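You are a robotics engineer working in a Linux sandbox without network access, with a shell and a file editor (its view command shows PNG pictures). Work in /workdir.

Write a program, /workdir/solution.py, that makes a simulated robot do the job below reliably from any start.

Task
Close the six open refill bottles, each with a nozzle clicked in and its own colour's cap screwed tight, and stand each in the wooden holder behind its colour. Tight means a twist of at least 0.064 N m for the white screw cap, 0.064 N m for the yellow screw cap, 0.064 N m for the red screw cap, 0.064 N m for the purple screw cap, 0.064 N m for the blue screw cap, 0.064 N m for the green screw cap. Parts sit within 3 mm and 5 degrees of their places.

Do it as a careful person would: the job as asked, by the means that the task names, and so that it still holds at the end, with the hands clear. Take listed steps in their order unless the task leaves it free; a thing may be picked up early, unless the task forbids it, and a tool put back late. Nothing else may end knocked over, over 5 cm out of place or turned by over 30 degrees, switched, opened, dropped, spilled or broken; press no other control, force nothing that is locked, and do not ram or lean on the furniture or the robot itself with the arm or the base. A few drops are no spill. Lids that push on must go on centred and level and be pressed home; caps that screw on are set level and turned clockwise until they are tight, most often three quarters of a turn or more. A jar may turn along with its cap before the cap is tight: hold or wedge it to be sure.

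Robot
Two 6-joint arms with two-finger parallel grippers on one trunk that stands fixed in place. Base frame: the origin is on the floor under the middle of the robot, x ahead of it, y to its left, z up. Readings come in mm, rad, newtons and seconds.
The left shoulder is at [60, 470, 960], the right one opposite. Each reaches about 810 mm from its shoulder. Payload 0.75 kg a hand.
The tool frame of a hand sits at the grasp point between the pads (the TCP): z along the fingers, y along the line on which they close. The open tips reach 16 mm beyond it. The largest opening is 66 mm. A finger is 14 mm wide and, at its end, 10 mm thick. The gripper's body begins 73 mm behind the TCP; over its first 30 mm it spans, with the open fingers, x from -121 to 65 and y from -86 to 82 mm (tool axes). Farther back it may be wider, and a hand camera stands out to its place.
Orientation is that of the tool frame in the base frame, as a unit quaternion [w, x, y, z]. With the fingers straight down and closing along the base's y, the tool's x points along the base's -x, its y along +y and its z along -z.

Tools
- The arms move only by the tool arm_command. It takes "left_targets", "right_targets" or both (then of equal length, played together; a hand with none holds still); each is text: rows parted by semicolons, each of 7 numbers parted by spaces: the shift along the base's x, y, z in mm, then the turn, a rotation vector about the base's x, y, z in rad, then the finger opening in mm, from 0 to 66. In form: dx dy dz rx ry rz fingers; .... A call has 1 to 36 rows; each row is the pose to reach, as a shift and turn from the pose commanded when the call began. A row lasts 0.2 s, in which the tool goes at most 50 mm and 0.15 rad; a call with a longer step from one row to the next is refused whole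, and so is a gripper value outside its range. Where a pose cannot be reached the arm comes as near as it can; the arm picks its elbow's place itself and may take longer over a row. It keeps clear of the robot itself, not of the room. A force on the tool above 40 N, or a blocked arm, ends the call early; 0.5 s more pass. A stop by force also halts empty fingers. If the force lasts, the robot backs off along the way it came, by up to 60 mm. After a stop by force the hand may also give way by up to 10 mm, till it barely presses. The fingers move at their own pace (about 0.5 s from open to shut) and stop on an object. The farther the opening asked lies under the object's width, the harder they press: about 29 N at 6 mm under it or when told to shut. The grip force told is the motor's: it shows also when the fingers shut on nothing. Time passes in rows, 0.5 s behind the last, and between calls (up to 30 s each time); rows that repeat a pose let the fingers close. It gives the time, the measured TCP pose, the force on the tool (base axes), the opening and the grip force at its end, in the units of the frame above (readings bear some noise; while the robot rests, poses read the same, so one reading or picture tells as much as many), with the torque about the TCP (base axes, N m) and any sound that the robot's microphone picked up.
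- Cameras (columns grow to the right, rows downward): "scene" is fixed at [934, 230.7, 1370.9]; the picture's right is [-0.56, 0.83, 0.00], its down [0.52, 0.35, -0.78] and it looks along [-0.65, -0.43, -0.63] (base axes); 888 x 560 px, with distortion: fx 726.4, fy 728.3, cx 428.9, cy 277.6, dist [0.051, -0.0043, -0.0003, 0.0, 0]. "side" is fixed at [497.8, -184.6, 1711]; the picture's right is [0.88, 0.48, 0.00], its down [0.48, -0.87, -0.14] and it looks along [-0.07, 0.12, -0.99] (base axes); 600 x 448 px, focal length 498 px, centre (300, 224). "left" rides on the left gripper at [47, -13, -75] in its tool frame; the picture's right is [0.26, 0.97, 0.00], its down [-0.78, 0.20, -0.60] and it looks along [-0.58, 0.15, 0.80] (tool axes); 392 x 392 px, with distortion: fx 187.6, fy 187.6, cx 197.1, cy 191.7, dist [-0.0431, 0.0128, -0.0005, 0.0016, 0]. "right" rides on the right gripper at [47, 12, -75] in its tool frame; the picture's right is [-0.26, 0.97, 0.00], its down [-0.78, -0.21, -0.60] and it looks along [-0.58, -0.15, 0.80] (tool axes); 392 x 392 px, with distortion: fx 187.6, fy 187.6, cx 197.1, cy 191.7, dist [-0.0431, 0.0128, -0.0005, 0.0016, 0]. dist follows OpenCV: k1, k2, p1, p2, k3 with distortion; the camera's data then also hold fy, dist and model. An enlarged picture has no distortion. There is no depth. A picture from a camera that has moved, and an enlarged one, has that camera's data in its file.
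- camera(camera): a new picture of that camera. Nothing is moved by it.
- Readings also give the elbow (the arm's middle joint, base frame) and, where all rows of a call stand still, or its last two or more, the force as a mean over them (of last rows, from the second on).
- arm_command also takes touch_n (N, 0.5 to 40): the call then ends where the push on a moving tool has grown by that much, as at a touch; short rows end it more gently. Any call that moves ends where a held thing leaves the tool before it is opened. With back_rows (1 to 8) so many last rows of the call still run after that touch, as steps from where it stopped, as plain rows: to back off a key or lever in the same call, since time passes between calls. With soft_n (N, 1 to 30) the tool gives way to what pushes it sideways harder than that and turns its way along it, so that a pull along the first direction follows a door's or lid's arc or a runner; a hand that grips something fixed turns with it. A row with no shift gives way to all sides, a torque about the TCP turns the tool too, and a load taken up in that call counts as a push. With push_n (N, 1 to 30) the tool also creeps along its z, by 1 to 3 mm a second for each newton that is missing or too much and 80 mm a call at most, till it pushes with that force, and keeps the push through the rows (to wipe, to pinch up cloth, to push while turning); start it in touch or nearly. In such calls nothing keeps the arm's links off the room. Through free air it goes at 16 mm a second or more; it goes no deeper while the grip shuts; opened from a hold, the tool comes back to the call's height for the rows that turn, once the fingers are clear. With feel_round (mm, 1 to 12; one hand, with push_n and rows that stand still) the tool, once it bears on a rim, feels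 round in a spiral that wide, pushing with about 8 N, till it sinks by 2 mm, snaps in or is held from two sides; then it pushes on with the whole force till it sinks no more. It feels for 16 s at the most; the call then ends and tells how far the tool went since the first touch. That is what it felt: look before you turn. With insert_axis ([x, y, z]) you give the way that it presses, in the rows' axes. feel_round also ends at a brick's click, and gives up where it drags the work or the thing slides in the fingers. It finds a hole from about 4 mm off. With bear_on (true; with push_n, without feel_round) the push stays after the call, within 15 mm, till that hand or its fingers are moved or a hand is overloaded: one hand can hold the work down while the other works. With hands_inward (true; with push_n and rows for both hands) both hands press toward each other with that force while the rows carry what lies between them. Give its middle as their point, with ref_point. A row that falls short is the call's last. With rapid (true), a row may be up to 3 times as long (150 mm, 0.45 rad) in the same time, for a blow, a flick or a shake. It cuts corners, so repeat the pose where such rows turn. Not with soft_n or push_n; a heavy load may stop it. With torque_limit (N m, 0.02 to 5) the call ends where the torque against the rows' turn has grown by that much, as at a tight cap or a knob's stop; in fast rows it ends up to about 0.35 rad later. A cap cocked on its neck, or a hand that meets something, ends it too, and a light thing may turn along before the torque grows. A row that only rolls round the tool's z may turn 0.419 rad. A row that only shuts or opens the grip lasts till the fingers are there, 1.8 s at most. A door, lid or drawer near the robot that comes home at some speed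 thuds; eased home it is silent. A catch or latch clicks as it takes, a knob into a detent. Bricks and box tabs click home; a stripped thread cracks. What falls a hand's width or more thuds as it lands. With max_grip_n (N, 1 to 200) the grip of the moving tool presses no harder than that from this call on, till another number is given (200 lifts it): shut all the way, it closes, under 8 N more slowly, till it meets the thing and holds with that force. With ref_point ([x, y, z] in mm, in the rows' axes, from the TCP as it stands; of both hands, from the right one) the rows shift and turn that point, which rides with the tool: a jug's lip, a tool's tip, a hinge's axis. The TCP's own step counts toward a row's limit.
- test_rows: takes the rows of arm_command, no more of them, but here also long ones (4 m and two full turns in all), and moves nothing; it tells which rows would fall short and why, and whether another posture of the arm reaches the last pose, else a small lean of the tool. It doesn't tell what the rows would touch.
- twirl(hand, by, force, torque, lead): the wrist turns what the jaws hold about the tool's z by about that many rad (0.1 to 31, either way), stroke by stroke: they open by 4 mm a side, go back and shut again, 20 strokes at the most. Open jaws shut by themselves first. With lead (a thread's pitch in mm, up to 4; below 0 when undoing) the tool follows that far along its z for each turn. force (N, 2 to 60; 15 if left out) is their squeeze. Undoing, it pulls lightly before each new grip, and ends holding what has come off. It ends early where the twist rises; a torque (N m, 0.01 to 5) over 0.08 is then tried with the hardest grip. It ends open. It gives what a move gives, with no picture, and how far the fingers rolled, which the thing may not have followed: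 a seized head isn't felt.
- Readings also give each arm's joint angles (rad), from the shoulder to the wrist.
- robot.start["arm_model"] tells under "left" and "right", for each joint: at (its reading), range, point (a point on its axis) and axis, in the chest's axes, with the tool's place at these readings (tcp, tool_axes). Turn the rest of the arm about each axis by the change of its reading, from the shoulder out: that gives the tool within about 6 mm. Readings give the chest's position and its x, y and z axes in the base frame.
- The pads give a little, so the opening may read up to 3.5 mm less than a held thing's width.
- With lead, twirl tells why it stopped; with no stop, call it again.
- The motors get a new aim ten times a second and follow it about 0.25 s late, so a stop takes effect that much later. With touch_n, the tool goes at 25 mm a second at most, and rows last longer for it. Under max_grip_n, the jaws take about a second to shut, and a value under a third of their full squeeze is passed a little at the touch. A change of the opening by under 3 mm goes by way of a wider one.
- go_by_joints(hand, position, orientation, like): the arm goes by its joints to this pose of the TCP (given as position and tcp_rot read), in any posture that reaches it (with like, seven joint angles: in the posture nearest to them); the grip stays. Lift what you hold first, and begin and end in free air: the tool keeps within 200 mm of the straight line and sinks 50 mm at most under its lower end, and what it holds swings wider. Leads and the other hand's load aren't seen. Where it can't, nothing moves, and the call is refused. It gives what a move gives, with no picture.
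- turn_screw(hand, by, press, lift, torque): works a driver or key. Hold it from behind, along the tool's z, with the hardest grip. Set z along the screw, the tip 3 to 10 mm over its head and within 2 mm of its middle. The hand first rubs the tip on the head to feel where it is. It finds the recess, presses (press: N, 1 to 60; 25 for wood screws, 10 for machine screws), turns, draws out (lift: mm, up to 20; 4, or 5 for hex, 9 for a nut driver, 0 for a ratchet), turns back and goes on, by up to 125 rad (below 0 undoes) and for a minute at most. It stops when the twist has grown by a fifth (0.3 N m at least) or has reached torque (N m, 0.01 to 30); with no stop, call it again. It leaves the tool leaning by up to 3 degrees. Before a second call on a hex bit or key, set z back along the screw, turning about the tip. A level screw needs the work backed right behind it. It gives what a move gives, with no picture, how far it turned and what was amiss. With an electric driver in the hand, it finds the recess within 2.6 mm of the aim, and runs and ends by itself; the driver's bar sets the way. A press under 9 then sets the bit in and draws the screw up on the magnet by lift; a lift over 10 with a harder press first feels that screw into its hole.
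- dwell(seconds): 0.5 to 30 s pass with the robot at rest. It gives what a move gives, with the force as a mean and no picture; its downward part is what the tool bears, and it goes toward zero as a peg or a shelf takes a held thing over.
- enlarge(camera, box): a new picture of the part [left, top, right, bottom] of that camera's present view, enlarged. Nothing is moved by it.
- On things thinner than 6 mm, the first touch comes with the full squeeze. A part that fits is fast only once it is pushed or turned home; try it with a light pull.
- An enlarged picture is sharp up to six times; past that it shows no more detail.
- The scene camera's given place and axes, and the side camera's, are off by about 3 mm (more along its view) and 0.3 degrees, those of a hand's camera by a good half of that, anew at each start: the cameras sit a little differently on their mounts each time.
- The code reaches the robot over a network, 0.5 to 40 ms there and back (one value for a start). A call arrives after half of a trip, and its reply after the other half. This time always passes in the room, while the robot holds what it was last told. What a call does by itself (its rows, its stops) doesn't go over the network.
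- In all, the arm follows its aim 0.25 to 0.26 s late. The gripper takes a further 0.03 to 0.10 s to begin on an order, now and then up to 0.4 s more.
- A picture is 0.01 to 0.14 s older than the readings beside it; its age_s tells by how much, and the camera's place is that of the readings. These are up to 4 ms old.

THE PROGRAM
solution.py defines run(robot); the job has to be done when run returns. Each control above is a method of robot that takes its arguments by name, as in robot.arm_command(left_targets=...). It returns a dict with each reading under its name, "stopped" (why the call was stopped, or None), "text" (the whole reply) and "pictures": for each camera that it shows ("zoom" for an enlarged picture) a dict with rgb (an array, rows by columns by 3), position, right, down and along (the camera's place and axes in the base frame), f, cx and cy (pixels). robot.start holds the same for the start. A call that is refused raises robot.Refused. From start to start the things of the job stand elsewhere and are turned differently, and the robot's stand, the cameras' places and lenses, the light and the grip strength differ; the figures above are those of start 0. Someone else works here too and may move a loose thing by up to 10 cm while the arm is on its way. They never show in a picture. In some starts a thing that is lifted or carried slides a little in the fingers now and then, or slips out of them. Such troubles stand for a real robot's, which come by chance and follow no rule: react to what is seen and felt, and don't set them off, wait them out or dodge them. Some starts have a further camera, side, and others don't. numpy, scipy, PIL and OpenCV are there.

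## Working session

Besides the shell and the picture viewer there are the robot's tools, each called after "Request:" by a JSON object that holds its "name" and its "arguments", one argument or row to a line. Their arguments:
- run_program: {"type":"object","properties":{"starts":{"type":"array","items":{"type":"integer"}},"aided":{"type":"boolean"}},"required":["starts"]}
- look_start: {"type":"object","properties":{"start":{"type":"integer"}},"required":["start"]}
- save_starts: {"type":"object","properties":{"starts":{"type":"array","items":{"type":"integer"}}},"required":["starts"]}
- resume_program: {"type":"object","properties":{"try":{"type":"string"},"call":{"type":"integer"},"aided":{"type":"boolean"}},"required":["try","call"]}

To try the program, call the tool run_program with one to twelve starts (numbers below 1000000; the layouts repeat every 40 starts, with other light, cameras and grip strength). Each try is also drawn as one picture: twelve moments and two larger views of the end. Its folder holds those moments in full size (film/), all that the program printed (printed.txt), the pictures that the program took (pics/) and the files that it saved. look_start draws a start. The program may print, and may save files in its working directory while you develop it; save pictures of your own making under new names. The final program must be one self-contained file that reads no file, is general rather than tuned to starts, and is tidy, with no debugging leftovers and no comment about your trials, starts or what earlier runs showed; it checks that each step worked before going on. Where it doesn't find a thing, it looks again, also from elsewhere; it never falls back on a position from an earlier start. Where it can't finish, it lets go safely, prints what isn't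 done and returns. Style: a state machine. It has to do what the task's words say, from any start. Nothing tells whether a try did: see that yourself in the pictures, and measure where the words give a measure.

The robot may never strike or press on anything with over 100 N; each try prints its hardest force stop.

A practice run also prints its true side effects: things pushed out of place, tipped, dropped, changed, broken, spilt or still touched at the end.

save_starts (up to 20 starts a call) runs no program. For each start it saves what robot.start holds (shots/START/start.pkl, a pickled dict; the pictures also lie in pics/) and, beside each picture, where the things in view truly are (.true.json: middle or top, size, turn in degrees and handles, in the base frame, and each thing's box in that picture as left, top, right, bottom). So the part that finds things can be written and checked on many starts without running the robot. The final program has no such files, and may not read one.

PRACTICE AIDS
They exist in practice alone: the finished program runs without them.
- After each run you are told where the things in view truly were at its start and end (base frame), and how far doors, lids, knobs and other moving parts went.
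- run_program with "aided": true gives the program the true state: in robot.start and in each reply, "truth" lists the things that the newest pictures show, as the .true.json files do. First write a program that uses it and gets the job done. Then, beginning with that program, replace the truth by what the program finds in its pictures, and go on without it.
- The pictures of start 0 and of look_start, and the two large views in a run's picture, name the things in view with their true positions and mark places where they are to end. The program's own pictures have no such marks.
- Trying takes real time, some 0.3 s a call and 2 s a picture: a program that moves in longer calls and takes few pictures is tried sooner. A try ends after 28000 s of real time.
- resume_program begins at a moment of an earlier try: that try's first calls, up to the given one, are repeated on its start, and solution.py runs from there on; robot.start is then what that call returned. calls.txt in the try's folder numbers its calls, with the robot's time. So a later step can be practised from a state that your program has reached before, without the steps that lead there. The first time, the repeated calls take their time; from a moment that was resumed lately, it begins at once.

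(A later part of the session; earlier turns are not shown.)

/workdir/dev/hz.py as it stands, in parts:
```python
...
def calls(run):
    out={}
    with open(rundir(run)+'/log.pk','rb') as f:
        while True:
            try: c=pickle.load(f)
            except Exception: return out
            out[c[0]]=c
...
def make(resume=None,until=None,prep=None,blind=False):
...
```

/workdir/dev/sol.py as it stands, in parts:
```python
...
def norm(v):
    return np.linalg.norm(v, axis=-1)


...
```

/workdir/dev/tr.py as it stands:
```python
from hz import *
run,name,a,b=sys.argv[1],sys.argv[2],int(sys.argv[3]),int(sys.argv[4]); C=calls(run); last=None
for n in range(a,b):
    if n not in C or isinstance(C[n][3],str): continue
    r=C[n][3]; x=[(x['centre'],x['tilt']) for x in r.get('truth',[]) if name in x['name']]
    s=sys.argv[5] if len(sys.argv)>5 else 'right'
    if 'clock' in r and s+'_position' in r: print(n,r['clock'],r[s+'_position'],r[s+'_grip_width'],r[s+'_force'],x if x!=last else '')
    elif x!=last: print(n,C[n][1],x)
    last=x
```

Request:
{"name": "resume_program", "arguments": {
  "try": "031_start45",
  "call": 191,
  "aided": true
}}

```text
start 45: the program ran to its end; ended at 337 s after 51 calls; force stops 0; side effects: none; picture: runs/033_start45/film.png
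truly, at the start (base frame, mm): wooden bottle holder middle [532.0, -18.0, 762.0], turned -89.0 degrees; white refill bottle middle [461.0, -129.0, 785.0], turned -104.0 degrees; yellow refill bottle middle [448.0, 57.0, 785.0], turned -113.0 degrees; red refill bottle middle [438.0, -266.0, 785.0], turned -94.0 degrees; purple refill bottle middle [459.0, 9.0, 785.0], turned -90.0 degrees; blue refill bottle middle [423.0, -185.0, 785.0], turned -105.0 degrees; green refill bottle middle [470.0, -78.0, 785.0], turned -77.0 degrees; dropper nozzle middle [507.0, -213.0, 770.0], turned -97.0 degrees; white screw cap middle [394.0, 4.0, 770.0], turned -97.0 degrees; dropper nozzle middle [503.0, -247.0, 770.0], turned -97.0 degrees; yellow screw cap middle [370.0, -179.0, 770.0], turned -110.0 degrees; dropper nozzle middle [499.0, -280.0, 770.0], turned -97.0 degrees; red screw cap middle [381.0, 130.0, 770.0], turned -85.0 degrees; dropper nozzle middle [541.0, -217.0, 770.0], turned -97.0 degrees; purple screw cap middle [448.0, -317.0, 770.0], turned -101.0 degrees; dropper nozzle middle [537.0, -251.0, 770.0], turned -97.0 degrees
truly, at the end (base frame, mm): wooden bottle holder middle [532.0, -18.0, 762.0], turned -89.0 degrees; white refill bottle middle [460.0, -128.0, 785.0], turned -103.0 degrees; yellow refill bottle middle [448.0, 55.0, 785.0], turned -113.0 degrees; red refill bottle middle [438.0, -267.0, 785.0], turned -94.0 degrees; purple refill bottle middle [457.0, 7.0, 785.0], turned -90.0 degrees; blue refill bottle middle [424.0, -186.0, 785.0], turned -105.0 degrees; green refill bottle middle [470.0, -78.0, 785.0], turned -77.0 degrees; dropper nozzle middle [498.0, -217.0, 770.0], turned -100.0 degrees; white screw cap middle [394.0,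 4.0, 770.0], turned -97.0 degrees; dropper nozzle middle [449.0, 55.0, 827.0], turned -171.0 degrees; yellow screw cap middle [370.0, -179.0, 770.0], turned -110.0 degrees; dropper nozzle middle [439.0, -267.0, 828.0], turned -110.0 degrees; red screw cap middle [381.0, 130.0, 770.0], turned -85.0 degrees; dropper nozzle middle [424.0, -186.0, 827.0], turned -136.0 degrees; purple screw cap middle [448.0, -317.0, 770.0], turned -101.0 degrees; dropper nozzle middle [461.0, -128.0, 828.0], turned -133.0 degrees
brought [([461.0, -129.0, 785.0], 0), ([462.0, -128.0, 837.0], 0)]
(0, 5.5) sink False 7.924931637593204 [([461.0, -128.0, 785.0], 0), ([462.0, -121.0, 835.0], 1)]
(0, 5.5) click False False 8.009850900183324 [([461.0, -128.0, 785.0], 1), ([461.0, -123.0, 835.0], 0)]
lifted [([460.0, -129.0, 785.0], 0), ([461.0, -123.0, 840.0], 0)]
local [ 1.85  0.05 25.64] N:[-0.6 0.8 0.4]t0/0 wB:[-1.2 0.5 -0.0]t0/0
tilted sink True 6.559509025654734 [([461.0, -127.0, 785.0], 0), ([463.0, -127.0, 833.0], 9)]
tilted click True True 0.9044619172699413 [([460.0, -129.0, 785.0], 1), ([462.0, -128.0, 828.0], 10)]
end [([460.0, -128.0, 785.0], 0), ([461.0, -128.0, 828.0], 8)]
```

```bash
cd /workdir/dev; python3 - <<'E'
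from hz import *
for s in (42,44,46,47,65,56,61,76):
    C=calls('031_%d'%s); ks=sorted(C); 
    r=[C[k][3] for k in ks if not isinstance(C[k][3],str) and 'truth' in C[k][3]][-1]
    print(s,[(x['name'].split()[-1][0],int(x['centre'][2]),x['tilt']) for x in r['truth']])
C=calls('031_65'); last=None
for n in range(195,1300):
    r=C[n][3]; B=[x for x in r['truth'] if x['name'].startswith('white refill')]
    if not B: continue
    x=[(x['tilt']) for x in r['truth'] if 'nozzle' in x['name'] and norm(np.subtract(x['centre'],B[0]['centre'])[:2])<8]
    v=(x,B[0]['tilt'])
    if v!=last and n%1==0: print(n,v,end='; ')
    last=v
E
```

```text
42 [('h', 762, 0), ('b', 791, 0), ('b', 791, 0), ('b', 791, 0), ('b', 791, 0), ('b', 791, 0), ('b', 791, 0), ('n', 834, 0), ('c', 832, 0), ('n', 833, 0), ('c', 832, 0), ('n', 834, 1), ('c', 832, 0), ('n', 834, 1), ('c', 832, 0), ('n', 833, 1)]
44 [('h', 762, 0), ('b', 791, 0), ('b', 791, 0), ('b', 791, 0), ('b', 791, 0), ('b', 791, 0), ('b', 791, 0), ('n', 834, 1), ('c', 832, 0), ('n', 834, 2), ('c', 832, 0), ('n', 834, 1), ('c', 832, 0), ('n', 833, 0), ('c', 832, 0), ('n', 833, 0)]
46 [('h', 762, 0), ('b', 791, 0), ('b', 791, 0), ('b', 791, 0), ('b', 791, 0), ('b', 791, 0), ('b', 791, 0), ('n', 834, 3), ('c', 832, 0), ('n', 834, 0), ('c', 832, 0), ('n', 833, 0), ('c', 832, 0), ('n', 834, 0), ('c', 832, 0), ('n', 833, 0)]
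47 [('h', 762, 0), ('b', 791, 0), ('b', 791, 0), ('b', 791, 0), ('b', 791, 0), ('b', 791, 0), ('b', 791, 0), ('n', 833, 0), ('c', 833, 0), ('n', 834, 1), ('c', 833, 0), ('n', 833, 0), ('c', 833, 0), ('n', 833, 0), ('c', 833, 0), ('n', 833, 0)]
65 [('h', 762, 0), ('b', 791, 0), ('b', 791, 0), ('b', 791, 0), ('b', 791, 0), ('b', 791, 0), ('b', 791, 0), ('n', 833, 0), ('c', 832, 0), ('n', 834, 2), ('c', 832, 0), ('n', 834, 4), ('c', 832, 0), ('n', 833, 0), ('c', 832, 0), ('n', 833, 0)]
56 [('h', 762, 0), ('b', 791, 0), ('b', 791, 0), ('b', 791, 0), ('b', 791, 0), ('b', 791, 0), ('b', 785, 0), ('n', 833, 0), ('c', 832, 0), ('n', 833, 0), ('c', 832, 0), ('n', 756, 98), ('c', 832, 0), ('n', 834, 4), ('c', 832, 0), ('n', 833, 0)]
61 [('h', 762, 0), ('b', 791, 0), ('b', 791, 0), ('b', 791, 0), ('b', 14, 90), ('b', 791, 0), ('b', 791, 0), ('n', 833, 0), ('c', 832, 0), ('n', 833, 0), ('c', 832, 0), ('n', 833, 0), ('c', 832, 0), ('n', 833, 0), ('c', 770, 0), ('n', 770, 0)]
76 [('h', 762, 0), ('b', 791, 0), ('b', 791, 0), ('b', 791, 0), ('b', 785, 0), ('b', 791, 0), ('b', 791, 0), ('n', 833, 0), ('c', 832, 0), ('n', 833, 0), ('c', 832, 0), ('n', 828, 4), ('c', 832, 0), ('n', 834, 0), ('c', 826, 0), ('n', 834, 1)]
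195 ([9], 0); 199 ([9], 1); 200 ([9], 2); 201 ([9], 1); 203 ([10], 3); 204 ([9], 3); 205 ([9], 1); 206 ([9], 0); 208 ([8], 0); 734 ([7], 0); 737 ([1], 0); 738 ([0], 0); 740 ([1], 0); 743 ([1], 1); 744 ([1], 0); 748 ([1], 1); 749 ([0], 0); 772 ([0], 1); 775 ([0], 0); 794 ([1], 0); 796 ([1], 1); 797 ([0], 0); 799 ([0], 1); 800 ([0], 0); 850 ([1], 1); 852 ([], 42); 853 ([2], 2); 855 ([0], 0); 
```

```bash
cd /workdir; cat > solution.py <<'E'
import sys; sys.path.insert(0,'/workdir/dev')
from hz import *
run=make(resume=('031_72',404),until=lambda job: job.robot.n>680 or job.failures.total()>6)
E
```

```text
(no output)
```

Request:
{"name": "resume_program", "arguments": {
  "try": "031_start72",
  "call": 404,
  "aided": true
}}

```text
start 72: the program ran to its end; ended at 823 s after 206 calls; force stops 0; side effects: none; picture: runs/034_start72/film.png
truly, at the start (base frame, mm): wooden bottle holder middle [524.0, -22.0, 762.0], turned -88.0 degrees; white refill bottle middle [427.0, -132.0, 785.0], turned -89.0 degrees; yellow refill bottle middle [442.0, 64.0, 785.0], turned -71.0 degrees; red refill bottle middle [440.0, -261.0, 785.0], turned -81.0 degrees; purple refill bottle middle [447.0, 1.0, 785.0], turned -87.0 degrees; blue refill bottle middle [454.0, -196.0, 785.0], turned -129.0 degrees; green refill bottle middle [458.0, -54.0, 785.0], turned -87.0 degrees; dropper nozzle middle [508.0, -231.0, 770.0], turned -94.0 degrees; white screw cap middle [376.0, 12.0, 770.0], turned 24.0 degrees; dropper nozzle middle [506.0, -265.0, 770.0], turned -94.0 degrees; yellow screw cap middle [403.0, -209.0, 770.0], turned -99.0 degrees; dropper nozzle middle [457.0, -299.0, 756.0], turned -68.0 degrees; red screw cap middle [396.0,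 98.0, 770.0], turned -89.0 degrees; dropper nozzle middle [542.0, -233.0, 770.0], turned -94.0 degrees; purple screw cap middle [370.0, -266.0, 770.0], turned -98.0 degrees; dropper nozzle middle [540.0, -267.0, 770.0], turned -94.0 degrees
truly, at the end (base frame, mm): wooden bottle holder middle [524.0, -22.0, 762.0], turned -88.0 degrees; white refill bottle middle [427.0, -134.0, 785.0], turned -89.0 degrees; yellow refill bottle middle [441.0, 75.0, 785.0], turned -126.0 degrees; red refill bottle middle [529.0, 1.0, 791.0], turned -41.0 degrees; purple refill bottle middle [447.0, 4.0, 785.0], turned -87.0 degrees; blue refill bottle middle [453.0, -198.0, 785.0], turned -129.0 degrees; green refill bottle middle [457.0, -53.0, 785.0], turned -87.0 degrees; dropper nozzle middle [529.0, 1.0, 833.0], turned -38.0 degrees; white screw cap middle [376.0, 12.0, 770.0], turned 24.0 degrees; dropper nozzle middle [441.0, 75.0, 827.0], turned 22.0 degrees; yellow screw cap middle [441.0, 75.0, 826.0], turned -81.0 degrees; dropper nozzle middle [457.0, -53.0, 827.0], turned -12.0 degrees; red screw cap middle [529.0, 1.0, 832.0], turned 151.0 degrees; dropper nozzle middle [427.0, -134.0, 827.0], turned -106.0 degrees; purple screw cap middle [370.0, -266.0, 770.0], turned -98.0 degrees; dropper nozzle middle [453.0, -197.0, 828.0], turned -102.0 degrees
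569 Trouble: the left arm was stopped: it fell short.
570 Trouble: the left arm was stopped: it fell short.
588 Trouble: the left arm was stopped: it fell short.
589 Trouble: the left arm was stopped: it fell short.
610 Trouble: the left arm was stopped: it fell short.
```

```bash
cd /workdir; grep -v "^    pic\|bear" runs/034_start72/trace.txt | cut -c1-170 | head -90
```

```text
CAMS ['zoom']
== 404 plan_nozzle ('green', 'nozzle') t=597 real=0 cpu=1
== 404 take ('green', 'nozzle') t=597 real=1 cpu=2
  take nozzle right at [ 472. -306.  758.] tilt 34 q [ 0.62  0.51  2.13 -1.39  0.46 -1.05] cost 2.7
   peer N:[0.1 3.7 -0.1]t98/98
   settle 412 [ 1.02 -0.5   2.02] [-0.14 -0.3  -0.38] fz 3.4
   peer N:[0.1 3.7 -0.1]t98/98
   settle 415 [0.22 0.6  2.72] [0.15 0.11 0.48] fz -2.1
   grip 416 0 w 10.5 32.7
== 416 deliver ('green', 'nozzle') t=609 real=19 cpu=3
  put nozzle to green bottle [458. -57. 812.]
   settle 423 [-0.4  -0.09  0.28] [-0.34  0.65 -0.31] fz 1.6
   peer N:[-0.3 3.5 0.4]t1/1 gB:[0.2 3.2 0.1]t0/0 local [18.5  -0.28 21.64] [-51.52   1.18]
   settle 428 [ 0.58 -0.07  0.42] [-0.12 -0.18  0.03] fz -1.0
   peer N:[-0.4 3.3 0.5]t0/0 gB:[0.2 3.2 0.1]t0/0 local [18.55 -0.28 21.54] [-51.53   1.2 ]
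   settle 430 [ 0.57 -0.01  0.59] [-0.11 -0.14 -0.  ] fz -1.0
   sink 431 6.9 True [-0.22  0.79  5.82] f [-0.4 -1.3  5. ]
   ! 435 None ['heard: snap']
   grip 438 30.0 w 29.5 0.1
   peer gB:[-0.1 3.8 0.1]t0/0
== 441 plan_cap ('yellow', 'cap') t=638 real=89 cpu=12
== 441 take ('yellow', 'cap') t=638 real=91 cpu=14
  take yellow cap right at [ 404. -212.  750.] tilt 24 q [ 0.8   0.52  1.96 -0.72  0.56  1.58] cost 1.2
   peer yC:[-0.5 3.0 -0.3]t0/0
   settle 450 [ 0.16  0.14 -0.92] [ 0.04 -0.17  0.01] fz 0.6
   peer yC:[-0.5 3.0 -0.3]t0/0
   settle 451 [ 0.16  0.11 -0.93] [ 0.08 -0.18  0.03] fz 0.6
   grip 452 0 w 24.3 32.6
== 452 deliver ('yellow', 'cap') t=650 real=109 cpu=16
  put yellow cap to yellow bottle [443.  63. 812.]
   settle 459 [-0.01 -0.64  1.1 ] [-0.2  -0.1   0.05] fz 1.1
   peer yC:[0.2 3.9 -0.2]t1/0 yB:[0.2 4.1 0.1]t0/0 local [ 8.76  0.03 18.72] [-22.06  -0.13]
   settle 462 [ 0.13  0.08 -0.54] [ 0.04 -0.03 -0.23] fz 0.5
   peer yC:[0.1 4.0 -1.0]t1/0 yB:[0.2 4.1 0.1]t0/0 local [ 8.72  0.05 18.72] [-21.71  -0.11]
   settle 464 [ 0.06  0.12 -0.53] [ 0.36 -0.25  0.  ] fz 0.5
   sink 465 7.0 False [1.55 1.83 8.  ] f [-1.1 -1.3  2.6]
   settle 466 [-0.47  0.2  -0.67] [-0.16  0.04 -0.  ] fz -1.1
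   sink 467 7.0 False [1.38 1.7  7.9 ] f [0.1 0.1 3.6]
   settle 470 [0.25 0.3  0.8 ] [ 0.02 -0.14  0.02] fz -0.3
   sink 471 7.0 False [1.34 1.7  9.09] f [ 0.7 -1.   9.4]
   settle 476 [-0.32 -0.36 -0.05] [-0.14  0.03 -0.09] fz 0.5
   sink 477 7.0 True [1.37 0.4  5.75] f [0.4 0.7 0.5]
   sink 478 2.8 True [0.64 0.35 0.07] f [-2.7 -4.1  2.6]
   grip 479 44.0 w 44.3 0.2
   peer yC:[-0.2 3.3 -0.0]t0/0 local [ 0.06 -0.02 61.98] [-0.03  0.42]
== 482 plan_screwing ('yellow', 'screw') t=680 real=175 cpu=20
== 482 screw ('yellow', 'screw') t=680 real=175 cpu=20
  take yellow cap left at [442.  62. 812.] tilt 0 q [-0.78  0.83  0.92 -0.06  1.39 -2.75] cost 0.3
   peer yC:[0.0 3.5 -0.2]t0/0 local [ 0.02 -0.13 62.13] [-0.11  0.28]
   settle 492 [ 0.02 -0.41 -1.39] [-0.14 -0.14 -0.09] fz -1.4
   peer yC:[0.0 3.5 -0.1]t0/0 local [ 0.05 -0.09 62.1 ] [-0.14  0.23]
   settle 496 [0.35 0.03 1.05] [-0.07 -0.09  0.09] fz -0.6
   grip 497 0 w 13.2 33.0
   grip 512 34.0 w 34.0 0.2
   peer yC:[-0.3 4.1 0.2]t0/0 yB:[-0.4 4.1 0.1]t0/0 local [ 0.06 -0.04 59.78] [-0.28  0.02]
  stroke False h 59.78 rel yaw 108.0 mz [ 0.03 -0.01 -0.02  0.02  0.04  0.01  0.    0.02  0.02  0.01]
== 515 plan_screwing ('yellow', 'screw') t=719 real=248 cpu=24
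== 515 screw ('yellow', 'screw') t=719 real=248 cpu=24
  take yellow cap left at [446.  65. 810.] tilt 0 q [-0.78  0.84  0.94 -0.07  1.38 -2.74] cost 0.3
   peer yC:[-0.3 4.1 0.1]t0/0 local [ 0.06 -0.04 59.83] [-0.34  0.02]
   settle 524 [-0.78 -0.63 -1.28] [0.03 0.27 0.01] fz 0.6
   peer yC:[-0.3 4.1 0.1]t0/0 local [ 0.06 -0.04 59.82] [-0.31 -0.  ]
   settle 528 [ 0.13 -0.58 -1.36] [ 0.02  0.16 -0.15] fz 0.4
   grip 529 0 w 13.1 33.3
   grip 544 34.0 w 33.9 0.2
   peer yC:[-0.2 4.2 -0.5]t0/0 yB:[-0.1 4.1 0.1]t0/0 local [-0.03 -0.07 57.47] [ 0.29 -0.1 ]
  stroke False h 57.47 rel yaw 170.0 mz [ 0.03  0.04  0.03  0.    0.01  0.01 -0.02 -0.01 -0.01  0.  ]
== 547 plan_screwing ('yellow', 'screw') t=757 real=315 cpu=26
== 547 screw ('yellow', 'screw') t=757 real=315 cpu=26
  take yellow cap left at [446.  66. 807.] tilt 0 q [-0.77  0.83  0.95 -0.07  1.37 -2.74] cost 0.3
   peer yC:[-0.1 4.2 -0.6]t0/0 local [ 0.   -0.1  57.54] [ 0.08 -0.07]
   settle 556 [ 0.21 -0.54  0.07] [-0.13 -0.04 -0.04] fz 1.0
   peer yC:[-0.1 4.2 -0.6]t0/0 local [ 0.   -0.1  57.54] [ 0.06 -0.11]
   settle 557 [ 0.29 -0.47  0.03] [-0.16 -0.03 -0.04] fz 1.0
   grip 558 0 w 12.8 33.2
   grip 568 0 w 12.7 32.9
   grip 569 34.0 w 33.9 0.0
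PRINT Trouble: the left arm was stopped: it fell short.
== 569 recover ('yellow', 'screw') t=785 real=368 cpu=28
PRINT Trouble: the left arm was stopped: it fell short.
== 570 recover ('yellow', 'screw') t=786 real=369 cpu=28
== 571 plan_screwing ('yellow', 'screw') t=787 real=370 cpu=28
== 571 screw ('yellow', 'screw') t=787 real=370 cpu=28
  take yellow cap left at [446.  66. 806.] tilt 0 q [-0.77  0.84  0.95 -0.07  1.37 -2.74] cost 0.3
   peer yC:[-0.0 3.4 -0.6]t0/1 local [ 0.02 -0.05 56.59] [-0.52  0.06]
   settle 579 [ 0.09  0.87 -1.99] [0.13 0.24 0.05] fz -0.5
   peer yC:[-0.0 3.4 -0.6]t0/0 local [ 0.01 -0.03 56.6 ] [-0.48  0.01]
   settle 582 [ 0.08  0.62 -1.06] [-0.07 -0.05  0.07] fz -1.5
   grip 583 0 w 12.8 33.1
   grip 587 0 w 12.8 32.6
```

```bash
cd /workdir; awk '/grip 558/,/== 571/' runs/034_start72/trace.txt | cut -c1-170; cd dev;  python3 tr.py 034_72 'yellow' 557 572 left | cut -c1-220; python3 - <<'E'
from hz import *
C=calls('034_72')
for n in range(558,571): print(n,C[n][2].get('left_targets')[-200:],C[n][3]['left_joint angles'])
E
```

```text
   grip 558 0 w 12.8 33.2
   bear 559 F 14.0 off [-0.36 -0.5   0.  ] lean 0.2 f [-1.5  2.   9.4] mz -0.01 w 12.8 q5 -2.74
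   bear 560 F 14.0 off [-0.47 -0.3  -0.07] lean 0.3 f [ 1.8 -2.8 14.7] mz 0.04 w 12.8 q5 -2.74
   bear 561 F 14.0 off [-0.36  0.12 -0.14] lean 0.3 f [-1.4  2.2 11.1] mz 0.05 w 12.8 q5 -2.22
   bear 562 F 14.0 off [ 0.22 -0.12 -0.42] lean 0.3 f [-0.7  0.7 14. ] mz 0.0 w 12.8 q5 -1.69
   bear 563 F 14.0 off [ 0.47 -0.4  -0.59] lean 0.3 f [ 1.9 -1.2 13.6] mz 0.0 w 12.8 q5 -1.16
   bear 564 F 28.0 off [ 0.2   0.05 -2.29] lean 0.4 f [ 3.3 -4.  21.2] mz -0.02 w 12.9 q5 -1.15
   bear 565 F 28.0 off [-0.92  0.37 -5.37] lean 0.4 f [ 5.8 -5.5 23.4] mz -0.03 w 12.8 q5 -1.15
   bear 566 F 28.0 off [-0.73  0.88 -5.64] lean 0.3 f [-1.2 -0.2 23.6] mz 0.09 w 12.7 q5 -0.63
   grip 568 0 w 12.7 32.9
   grip 569 34.0 w 33.9 0.0
PRINT Trouble: the left arm was stopped: it fell short.
== 569 recover ('yellow', 'screw') t=785 real=368 cpu=28
PRINT Trouble: the left arm was stopped: it fell short.
== 570 recover ('yellow', 'screw') t=786 real=369 cpu=28
== 571 plan_screwing ('yellow', 'screw') t=787 real=370 cpu=28
557 enlarge [([446.0, 70.0, 785.0], 0), ([446.0, 70.0, 827.0], 0)]
558 773.4 [446.2, 72.2, 854.7] 12.8 [1.5, -1.3, 5.2] [([446.0, 70.0, 785.0], 0), ([447.0, 70.0, 827.0], 0)]
559 774.3 [446.1, 71.9, 854.6] 12.8 [-1.5, 2.0, 9.4] [([446.0, 69.0, 785.0], 0), ([446.0, 69.0, 827.0], 0)]
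560 775.0 [445.9, 72.2, 854.5] 12.8 [1.8, -2.8, 14.7] [([446.0, 70.0, 785.0], 0), ([446.0, 69.0, 827.0], 0)]
561 776.4 [445.8, 72.5, 854.5] 12.8 [-1.4, 2.2, 11.1] [([446.0, 70.0, 785.0], 0), ([446.0, 70.0, 827.0], 0)]
562 777.7 [446.0, 72.5, 854.2] 12.8 [-0.7, 0.7, 14.0] 
563 779.0 [446.0, 72.6, 854.0] 12.8 [1.9, -1.2, 13.6] 
564 780.2 [445.7, 73.0, 852.3] 12.9 [3.3, -4.0, 21.2] 
565 781.1 [444.6, 73.3, 849.2] 12.8 [5.8, -5.5, 23.4] [([446.0, 70.0, 785.0], 1), ([445.0, 70.0, 827.0], 1)]
566 782.4 [445.0, 74.0, 848.9] 12.7 [-1.2, -0.2, 23.6] [([445.0, 71.0, 785.0], 0), ([445.0, 71.0, 826.0], 0)]
567 783.8 [444.1, 75.2, 848.9] 12.7 [-3.0, 1.2, 25.8] [([444.0, 72.0, 785.0], 0), ([444.0, 72.0, 826.0], 0)]
568 784.5 [444.1, 75.3, 848.9] 12.7 [-1.8, 2.1, 24.9] 
569 785.4 [434.9, 84.5, 813.8] 33.9 [1.7, -1.4, 0.5] 
570 786.5 [427.8, 92.2, 882.1] 33.9 [0.0, 0.1, -1.8] 
571 787.3 [429.5, 91.8, 897.4] 33.9 [1.6, -0.1, -1.7] 
558 0.00000 0.00000 0.00000 0.00000 0.00000 0.00000 0.00000 [0.775, 0.836, 0.0, 0.944, 0.07, 1.37, 2.738]
559 -0.84008 1.27254 -3.97019 0.00663 0.00555 -0.00019 0.00000; -1.70280 2.56622 -7.92402 0.01326 0.01110 -0.00038 0.00000 [0.777, 0.836, 0.0, 0.946, 0.066, 1.368, 2.74]
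560 -0.80778 1.62384 -4.11644 0.00629 0.00673 -0.00019 0.00000 [0.777, 0.831, 0.0, 0.956, 0.066, 1.36, 2.74]
561  -0.13221 0.00000; 0.25079 -0.00485 0.31272 -0.01646 -0.00668 -0.26441 0.00000; 0.37608 -0.00708 0.46916 -0.02471 -0.01009 -0.39661 0.00000; 0.50129 -0.00919 0.62565 -0.03297 -0.01355 -0.52881 0.00000 [0.777, 0.838, 0.0, 0.944, 0.068, 1.372, 2.217]
562 .13224 0.00000; -0.21747 0.40383 -1.29363 -0.01478 -0.00499 -0.26447 0.00000; -0.32717 0.60652 -1.93990 -0.02239 -0.00736 -0.39669 0.00000; -0.43751 0.80972 -2.58580 -0.03016 -0.00967 -0.52890 0.00000 [0.777, 0.84, 0.0, 0.942, 0.068, 1.374, 1.688]
563  -0.13218 0.00000; -0.04951 0.06576 0.00075 -0.01780 -0.00614 -0.26435 0.00000; -0.07428 0.09866 0.00116 -0.02673 -0.00929 -0.39653 0.00000; -0.09906 0.13157 0.00160 -0.03568 -0.01249 -0.52870 0.00000 [0.777, 0.84, 0.0, 0.942, 0.068, 1.374, 1.155]
564 -1.20517 1.46477 -4.25754 0.00714 0.00670 -0.00021 0.00000; -2.43712 2.95456 -8.49236 0.01428 0.01339 -0.00043 0.00000; -3.69567 4.46918 -12.70412 0.02141 0.02010 -0.00065 0.00000 [0.777, 0.84, 0.0, 0.949, 0.066, 1.368, 1.15]
565 -0.88206 1.02596 -2.96714 0.00466 0.00520 -0.00013 0.00000; -1.77718 2.06349 -5.92294 0.00932 0.01040 -0.00026 0.00000 [0.777, 0.838, 0.0, 0.962, 0.066, 1.356, 1.147]
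566  -0.13192 0.00000; -0.28393 0.60471 -1.99973 -0.02287 0.00542 -0.26381 0.00000; -0.42811 0.90882 -2.99841 -0.03472 0.00839 -0.39567 0.00000; -0.57378 1.21410 -3.99630 -0.04685 0.01150 -0.52751 0.00000 [0.777, 0.841, 0.0, 0.956, 0.066, 1.365, 0.63]
567  -0.13181 0.00000; -0.34051 0.44206 -1.90984 -0.02523 0.00626 -0.26360 0.00000; -0.51266 0.66478 -2.86389 -0.03818 0.00961 -0.39536 0.00000; -0.68608 0.88861 -3.81737 -0.05137 0.01308 -0.52710 0.00000 [0.775, 0.845, 0.0, 0.951, 0.066, 1.375, 0.105]
568 0.00000 0.00000 0.00000 0.00000 0.00000 0.00000 0.00000 [0.775, 0.845, 0.0, 0.951, 0.066, 1.375, 0.096]
569 0.00000 0.00000 0.00000 0.00000 0.00000 0.00000 34.00000 [0.775, 0.899, 0.0, 0.969, 0.065, 1.382, 0.089]
570 -0.79500 0.56405 36.20765 -0.01416 -0.01350 -0.00408 34.00000; -3.15895 2.73039 61.48068 -0.01452 -0.01326 -0.00843 34.00000; -5.52795 4.97794 86.72829 -0.01470 -0.01324 -0.01319 34.00000 [0.775, 0.787, 0.0, 0.949, 0.063, 1.524, 0.087]
```

```bash
cd /workdir; ls; wc -l src/p*.py; cat solution.py; cat dev/build.py; cat dev/ed.py
```

```text
dev
pics
runs
shots
solution.py
src
start0
view
   181 src/p1_geometry.py
   142 src/p2_shapes.py
   158 src/p3_belief.py
   223 src/p3c_views.py
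   182 src/p4_arm.py
   215 src/p5_sight.py
   174 src/p6_find.py
   308 src/p7_plan.py
   330 src/p8_hands.py
   294 src/p9_job.py
  2207 total
import sys; sys.path.insert(0,'/workdir/dev')
from hz import *
run=make(resume=('031_72',404),until=lambda job: job.robot.n>680 or job.failures.total()>6)
import glob
s=''.join(open(f).read() for f in sorted(glob.glob('/workdir/src/p*.py')))
open('/workdir/dev/sol.py','w').write(s.rstrip('\n')+'\n')
import glob
def sub(old,new,count=1):
    hits=[f for f in sorted(glob.glob('/workdir/src/p*.py')) if old in open(f).read()]
    assert len(hits)==1,(hits,old)
    s=open(hits[0]).read(); assert count==0 or s.count(old)==count,(s.count(old),old); open(hits[0],'w').write(s.replace(old,new))
def between(a,b,new):
    hits=[f for f in sorted(glob.glob('/workdir/src/p*.py')) if a in open(f).read()]
    assert len(hits)==1,(hits,a)
    s=open(hits[0]).read(); i=s.index(a); j=s.index(b,i+1) if b else len(s); open(hits[0],'w').write(s[:i]+new+s[j:])
def build(): exec(open('/workdir/dev/build.py').read())
```

```bash
cd /workdir; cat src/p4_arm.py
```

```text
# ---------------------------------------------------------------------------
# An arm: its readings, their errors, and moves that allow for soft joints.
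# ---------------------------------------------------------------------------

SOFTNESS = np.array([3.0, 2.3, 2.1, 20.0, 6.0, 20.0]) * 1e-3
GIVE = np.array([3.0, 2.6, 3.8, 20.0, 8.0, 0.0]) * 1e-6
FRICTION = np.array([2.0, 5.0, 4.0, 1.5, 2.0, 2.0]) * 1e-3
LOAD_FRICTION = np.array([0, 1.2, 0, 0, 0, 0]) * 1e-3
ERROR_PRIOR = np.r_[0.05, 0.03, 0.03, 0.05, 0.05, 0.05, 9, 9, 4, 0.012, 0.012, 0.012]
SLACK = spread(0.5, 0.002)
TOUCH = 6.0


class Trouble(Exception):
    """A step did not work out."""


def camera_pose(picture):
    axes = np.c_[picture["right"], picture["down"], picture["along"]]
    return np.array(picture["position"], float), Rotation.from_matrix(axes).as_matrix()


class Arm:
    def __init__(self, robot, side, belief):
        self.robot, self.side, self.belief = robot, side, belief
        self.errors, self.slack = belief.claim(12), belief.claim(6)
        belief.restart(self.errors, ERROR_PRIOR)
        belief.restart(self.slack, SLACK)
        self.joints = None
        self.read(robot.start)
        mount = compose(invert(forward(side, self.joints)), camera_pose(robot.start["pictures"][side]))
        self.camera = Frame(belief, mount, spread(1.3, 0.003), self)
        self.command, self.opening = self.joints + self.lag(self.joints, 0), OPEN
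        self.heading, self.trim = np.zeros((2, 6))
        self.reached = self.joints

    def read(self, reply):
        side = self.side
        w, *xyz = reply[side + "_tcp_rot"]
        pose = np.array(reply[side + "_position"], float), Rotation.from_quat([*xyz, w]).as_matrix()
        joints = np.delete(reply[side + "_joint angles"], 2) * JOINT_SIGN[side]
        weights = 1 / spread(0.08, 0.0007)
        matrix = np.r_[jacobian(side, joints) * weights[:, None], np.eye(6) / 0.0006]
        misfit = np.r_[gap(pose, forward(side, joints)) * weights, np.zeros(6)]
        joints = joints + np.linalg.lstsq(matrix, misfit, rcond=None)[0]
        if self.joints is not None:
            self.belief.fade(self.slack, SLACK, np.exp(-norm(joints - self.joints) / 1.5))
        self.joints, self.stopped, self.fresh = joints, reply.get("stopped"), True
        self.snapped = "snap" in reply.get("text", "").partition("heard")[2]
        self.force, self.moment = np.array(reply[side + "_force"]), np.array(reply[side + "_moment"])
        self.width, self.squeeze = reply[side + "_grip_width"], reply[side + "_grasp_force"]

    def footing(self):
        """The true pose of the frame in which the readings are reckoned."""
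        errors = self.belief.mean[self.errors]
        axes = turn(errors[9:])
        return SHOULDER[self.side] + errors[6:9] - axes @ SHOULDER[self.side], axes

    def pose(self, joints=None):
        """Where the tool truly is at these joint readings."""
        joints = self.joints if joints is None else joints
        slack = self.belief.mean[self.slack]
        point, axes = compose(self.footing(), forward(self.side, joints + self.belief.mean[self.errors][:6]))
        return point + slack[:3], turn(slack[3:]) @ axes

    def bodies(self, fingers_only=False):
        """The arm's blocks with their poses."""
        tool = self.pose()
        parts = finger_parts(self.width) if fingers_only else hand_parts(self.width)
        links = chain(self.side, self.joints)
        limbs = [] if fingers_only else [(UPPER_ARM, links[1]), (FOREARM, links[2])]
        return [(block, compose(tool, at)) for block, at in parts] + limbs

    def slope(self):
        slope = np.zeros((6, len(self.belief.mean)))
        by_joints = jacobian(self.side, self.joints + self.belief.mean[self.errors][:6])
        by_footing = carried(np.eye(6), self.pose()[0] - SHOULDER[self.side])
        slope[:, self.errors] = np.c_[np.kron(np.eye(2), self.footing()[1]) @ by_joints, by_footing]
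        slope[:, self.slack] = np.eye(6)
        return slope

    def solve(self, pose, margin=0.0):
        """The joint readings at which the tool truly has one or many poses; NaN where it cannot."""
        slack = self.belief.mean[self.slack]
        pose = compose(invert(self.footing()), (pose[0] - slack[:3], turn(-slack[3:]) @ pose[1]))
        joints = inverse(self.side, pose) - self.belief.mean[self.errors][:6]
        fits = ((joints > JOINT_LOW + margin) & (joints < JOINT_HIGH - margin)).all(-1, keepdims=True)
        return np.where(fits, joints, np.nan)

    def lag(self, joints, heading):
        """How far the command must lead joints that move this way."""
        torque = gravity_torque(self.side, joints)
        return -SOFTNESS * torque + heading * (FRICTION + LOAD_FRICTION * abs(torque))

    def send(self, commands, opening=None):
        """Play joint commands as rows; tells whether they ran to their end."""
        self.opening = self.opening if opening is None else opening
        for first in range(0, len(commands), 36):
            origin, batch = forward(self.side, self.command), commands[first:first + 36]
            rows = "; ".join(" ".join(f"{value:.5f}" for value in (*gap(forward(self.side, joints), origin),
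                                                                   self.opening)) for joints in batch)
            reply = self.robot.arm_command(**{self.side + "_targets": rows})
            self.read(reply)
            self.command, self.reached = batch[-1], self.joints
            meant = self.command - self.lag(self.joints, 0)
            short = norm(forward(self.side, meant)[0] - forward(self.side, self.joints)[0])
            if self.stopped or short > 45 or abs(meant - self.joints).max() > 0.3:
                self.command, self.heading = self.joints + self.lag(self.joints, 0), np.zeros(6)
                return False
        return True

    def divide(self, start, end, pace):
        """Joint commands from start to end in steps that a row can take."""
        for count in itertools.count(1):
            steps = np.linspace(start, end, count + 1)
            poses = [forward(self.side, joints) for joints in steps]
            gaps = np.array([gap(b, a) for a, b in zip(poses, poses[1:])])
            if norm(gaps[:, :3]).max() < pace and norm(gaps[:, 3:]).max() < 0.135:
                return list(steps[1:])

    def follow(self, path, opening=None, pace=40.0, pressed=False):
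        """Lead the joints through these readings, ahead by their sag, their friction and a trim.

        The trim is what the last command led by beyond that, unless the tool is pressed on something.
        """
        start, last, commands = self.joints, self.joints, [self.command]
        if not pressed:
            self.trim = self.command - self.reached - self.lag(self.reached, self.heading)
        for joints in path:
            change = joints - last
            wanted = np.sign(change) * np.where(abs(change) > 0.01, 1.0, 0.8)
            reverses = (abs(change) > 5e-4) & (wanted * (wanted - self.heading) > 0)
            self.heading, last = np.where(reverses, wanted, self.heading), joints
            commands += self.divide(commands[-1], joints + self.trim + self.lag(joints, self.heading), pace)
        done = self.send(commands[1:], opening)
        moved = (self.joints - start) * self.heading > 5e-4
        self.heading = np.where(moved, np.sign(self.heading), self.heading)
        return done

    def push(self, shift, force, roll=0.0):
        """Shift and turn the tool by a little, and make it bear down with a force."""
        rates = jacobian(self.side, self.joints)
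        change = np.linalg.solve(rates, shift) - GIVE * rates[2] * 0.8 * (force - self.force[2])
        change[5] += roll
        self.heading = np.zeros(6)
        return self.send(self.divide(self.command, self.command + change, 6))

    def grip(self, opening):
        return self.send([self.command], opening)

    def line(self, pose):
        """Joint readings along the straight way to a pose."""
        start = self.pose()
        way = gap(pose, start)
        count = int(max(norm(way[:3]) / 30, norm(way[3:]) / 0.11)) + 1
        path = [self.solve((start[0] + way[:3] * part, turn(way[3:] * part) @ start[1]))
                for part in np.linspace(0, 1, count + 1)[1:]]
        if np.isnan(path).any():
            raise Trouble(f"the {self.side} arm cannot reach that far")
        return path

    def glide(self, pose, **options):
        return self.follow(self.line(pose), **options)

    def near(self, pose, tolerance):
        miss = gap(self.pose(), pose)
        return norm(miss[:3] * [1, 1, 0.55]) < tolerance and norm(miss[3:]) < 0.02

    def settle(self, pose, tolerance):
        """Glide to a pose and correct until the tool is within the tolerance, but stay above what it lands on."""
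        landed = False
        for attempt in range(8):
            if self.near(pose, tolerance * (1 + 0.08 * attempt)) and not landed:
                break
            if not self.glide(pose, pressed=landed):
                return False
            rest = self.pose()[0][2] - pose[0][2]
            landed = self.force[2] > TOUCH and rest > -1
            pose = shifted(pose, Z * (rest + 1.5) * landed)
        return True
```

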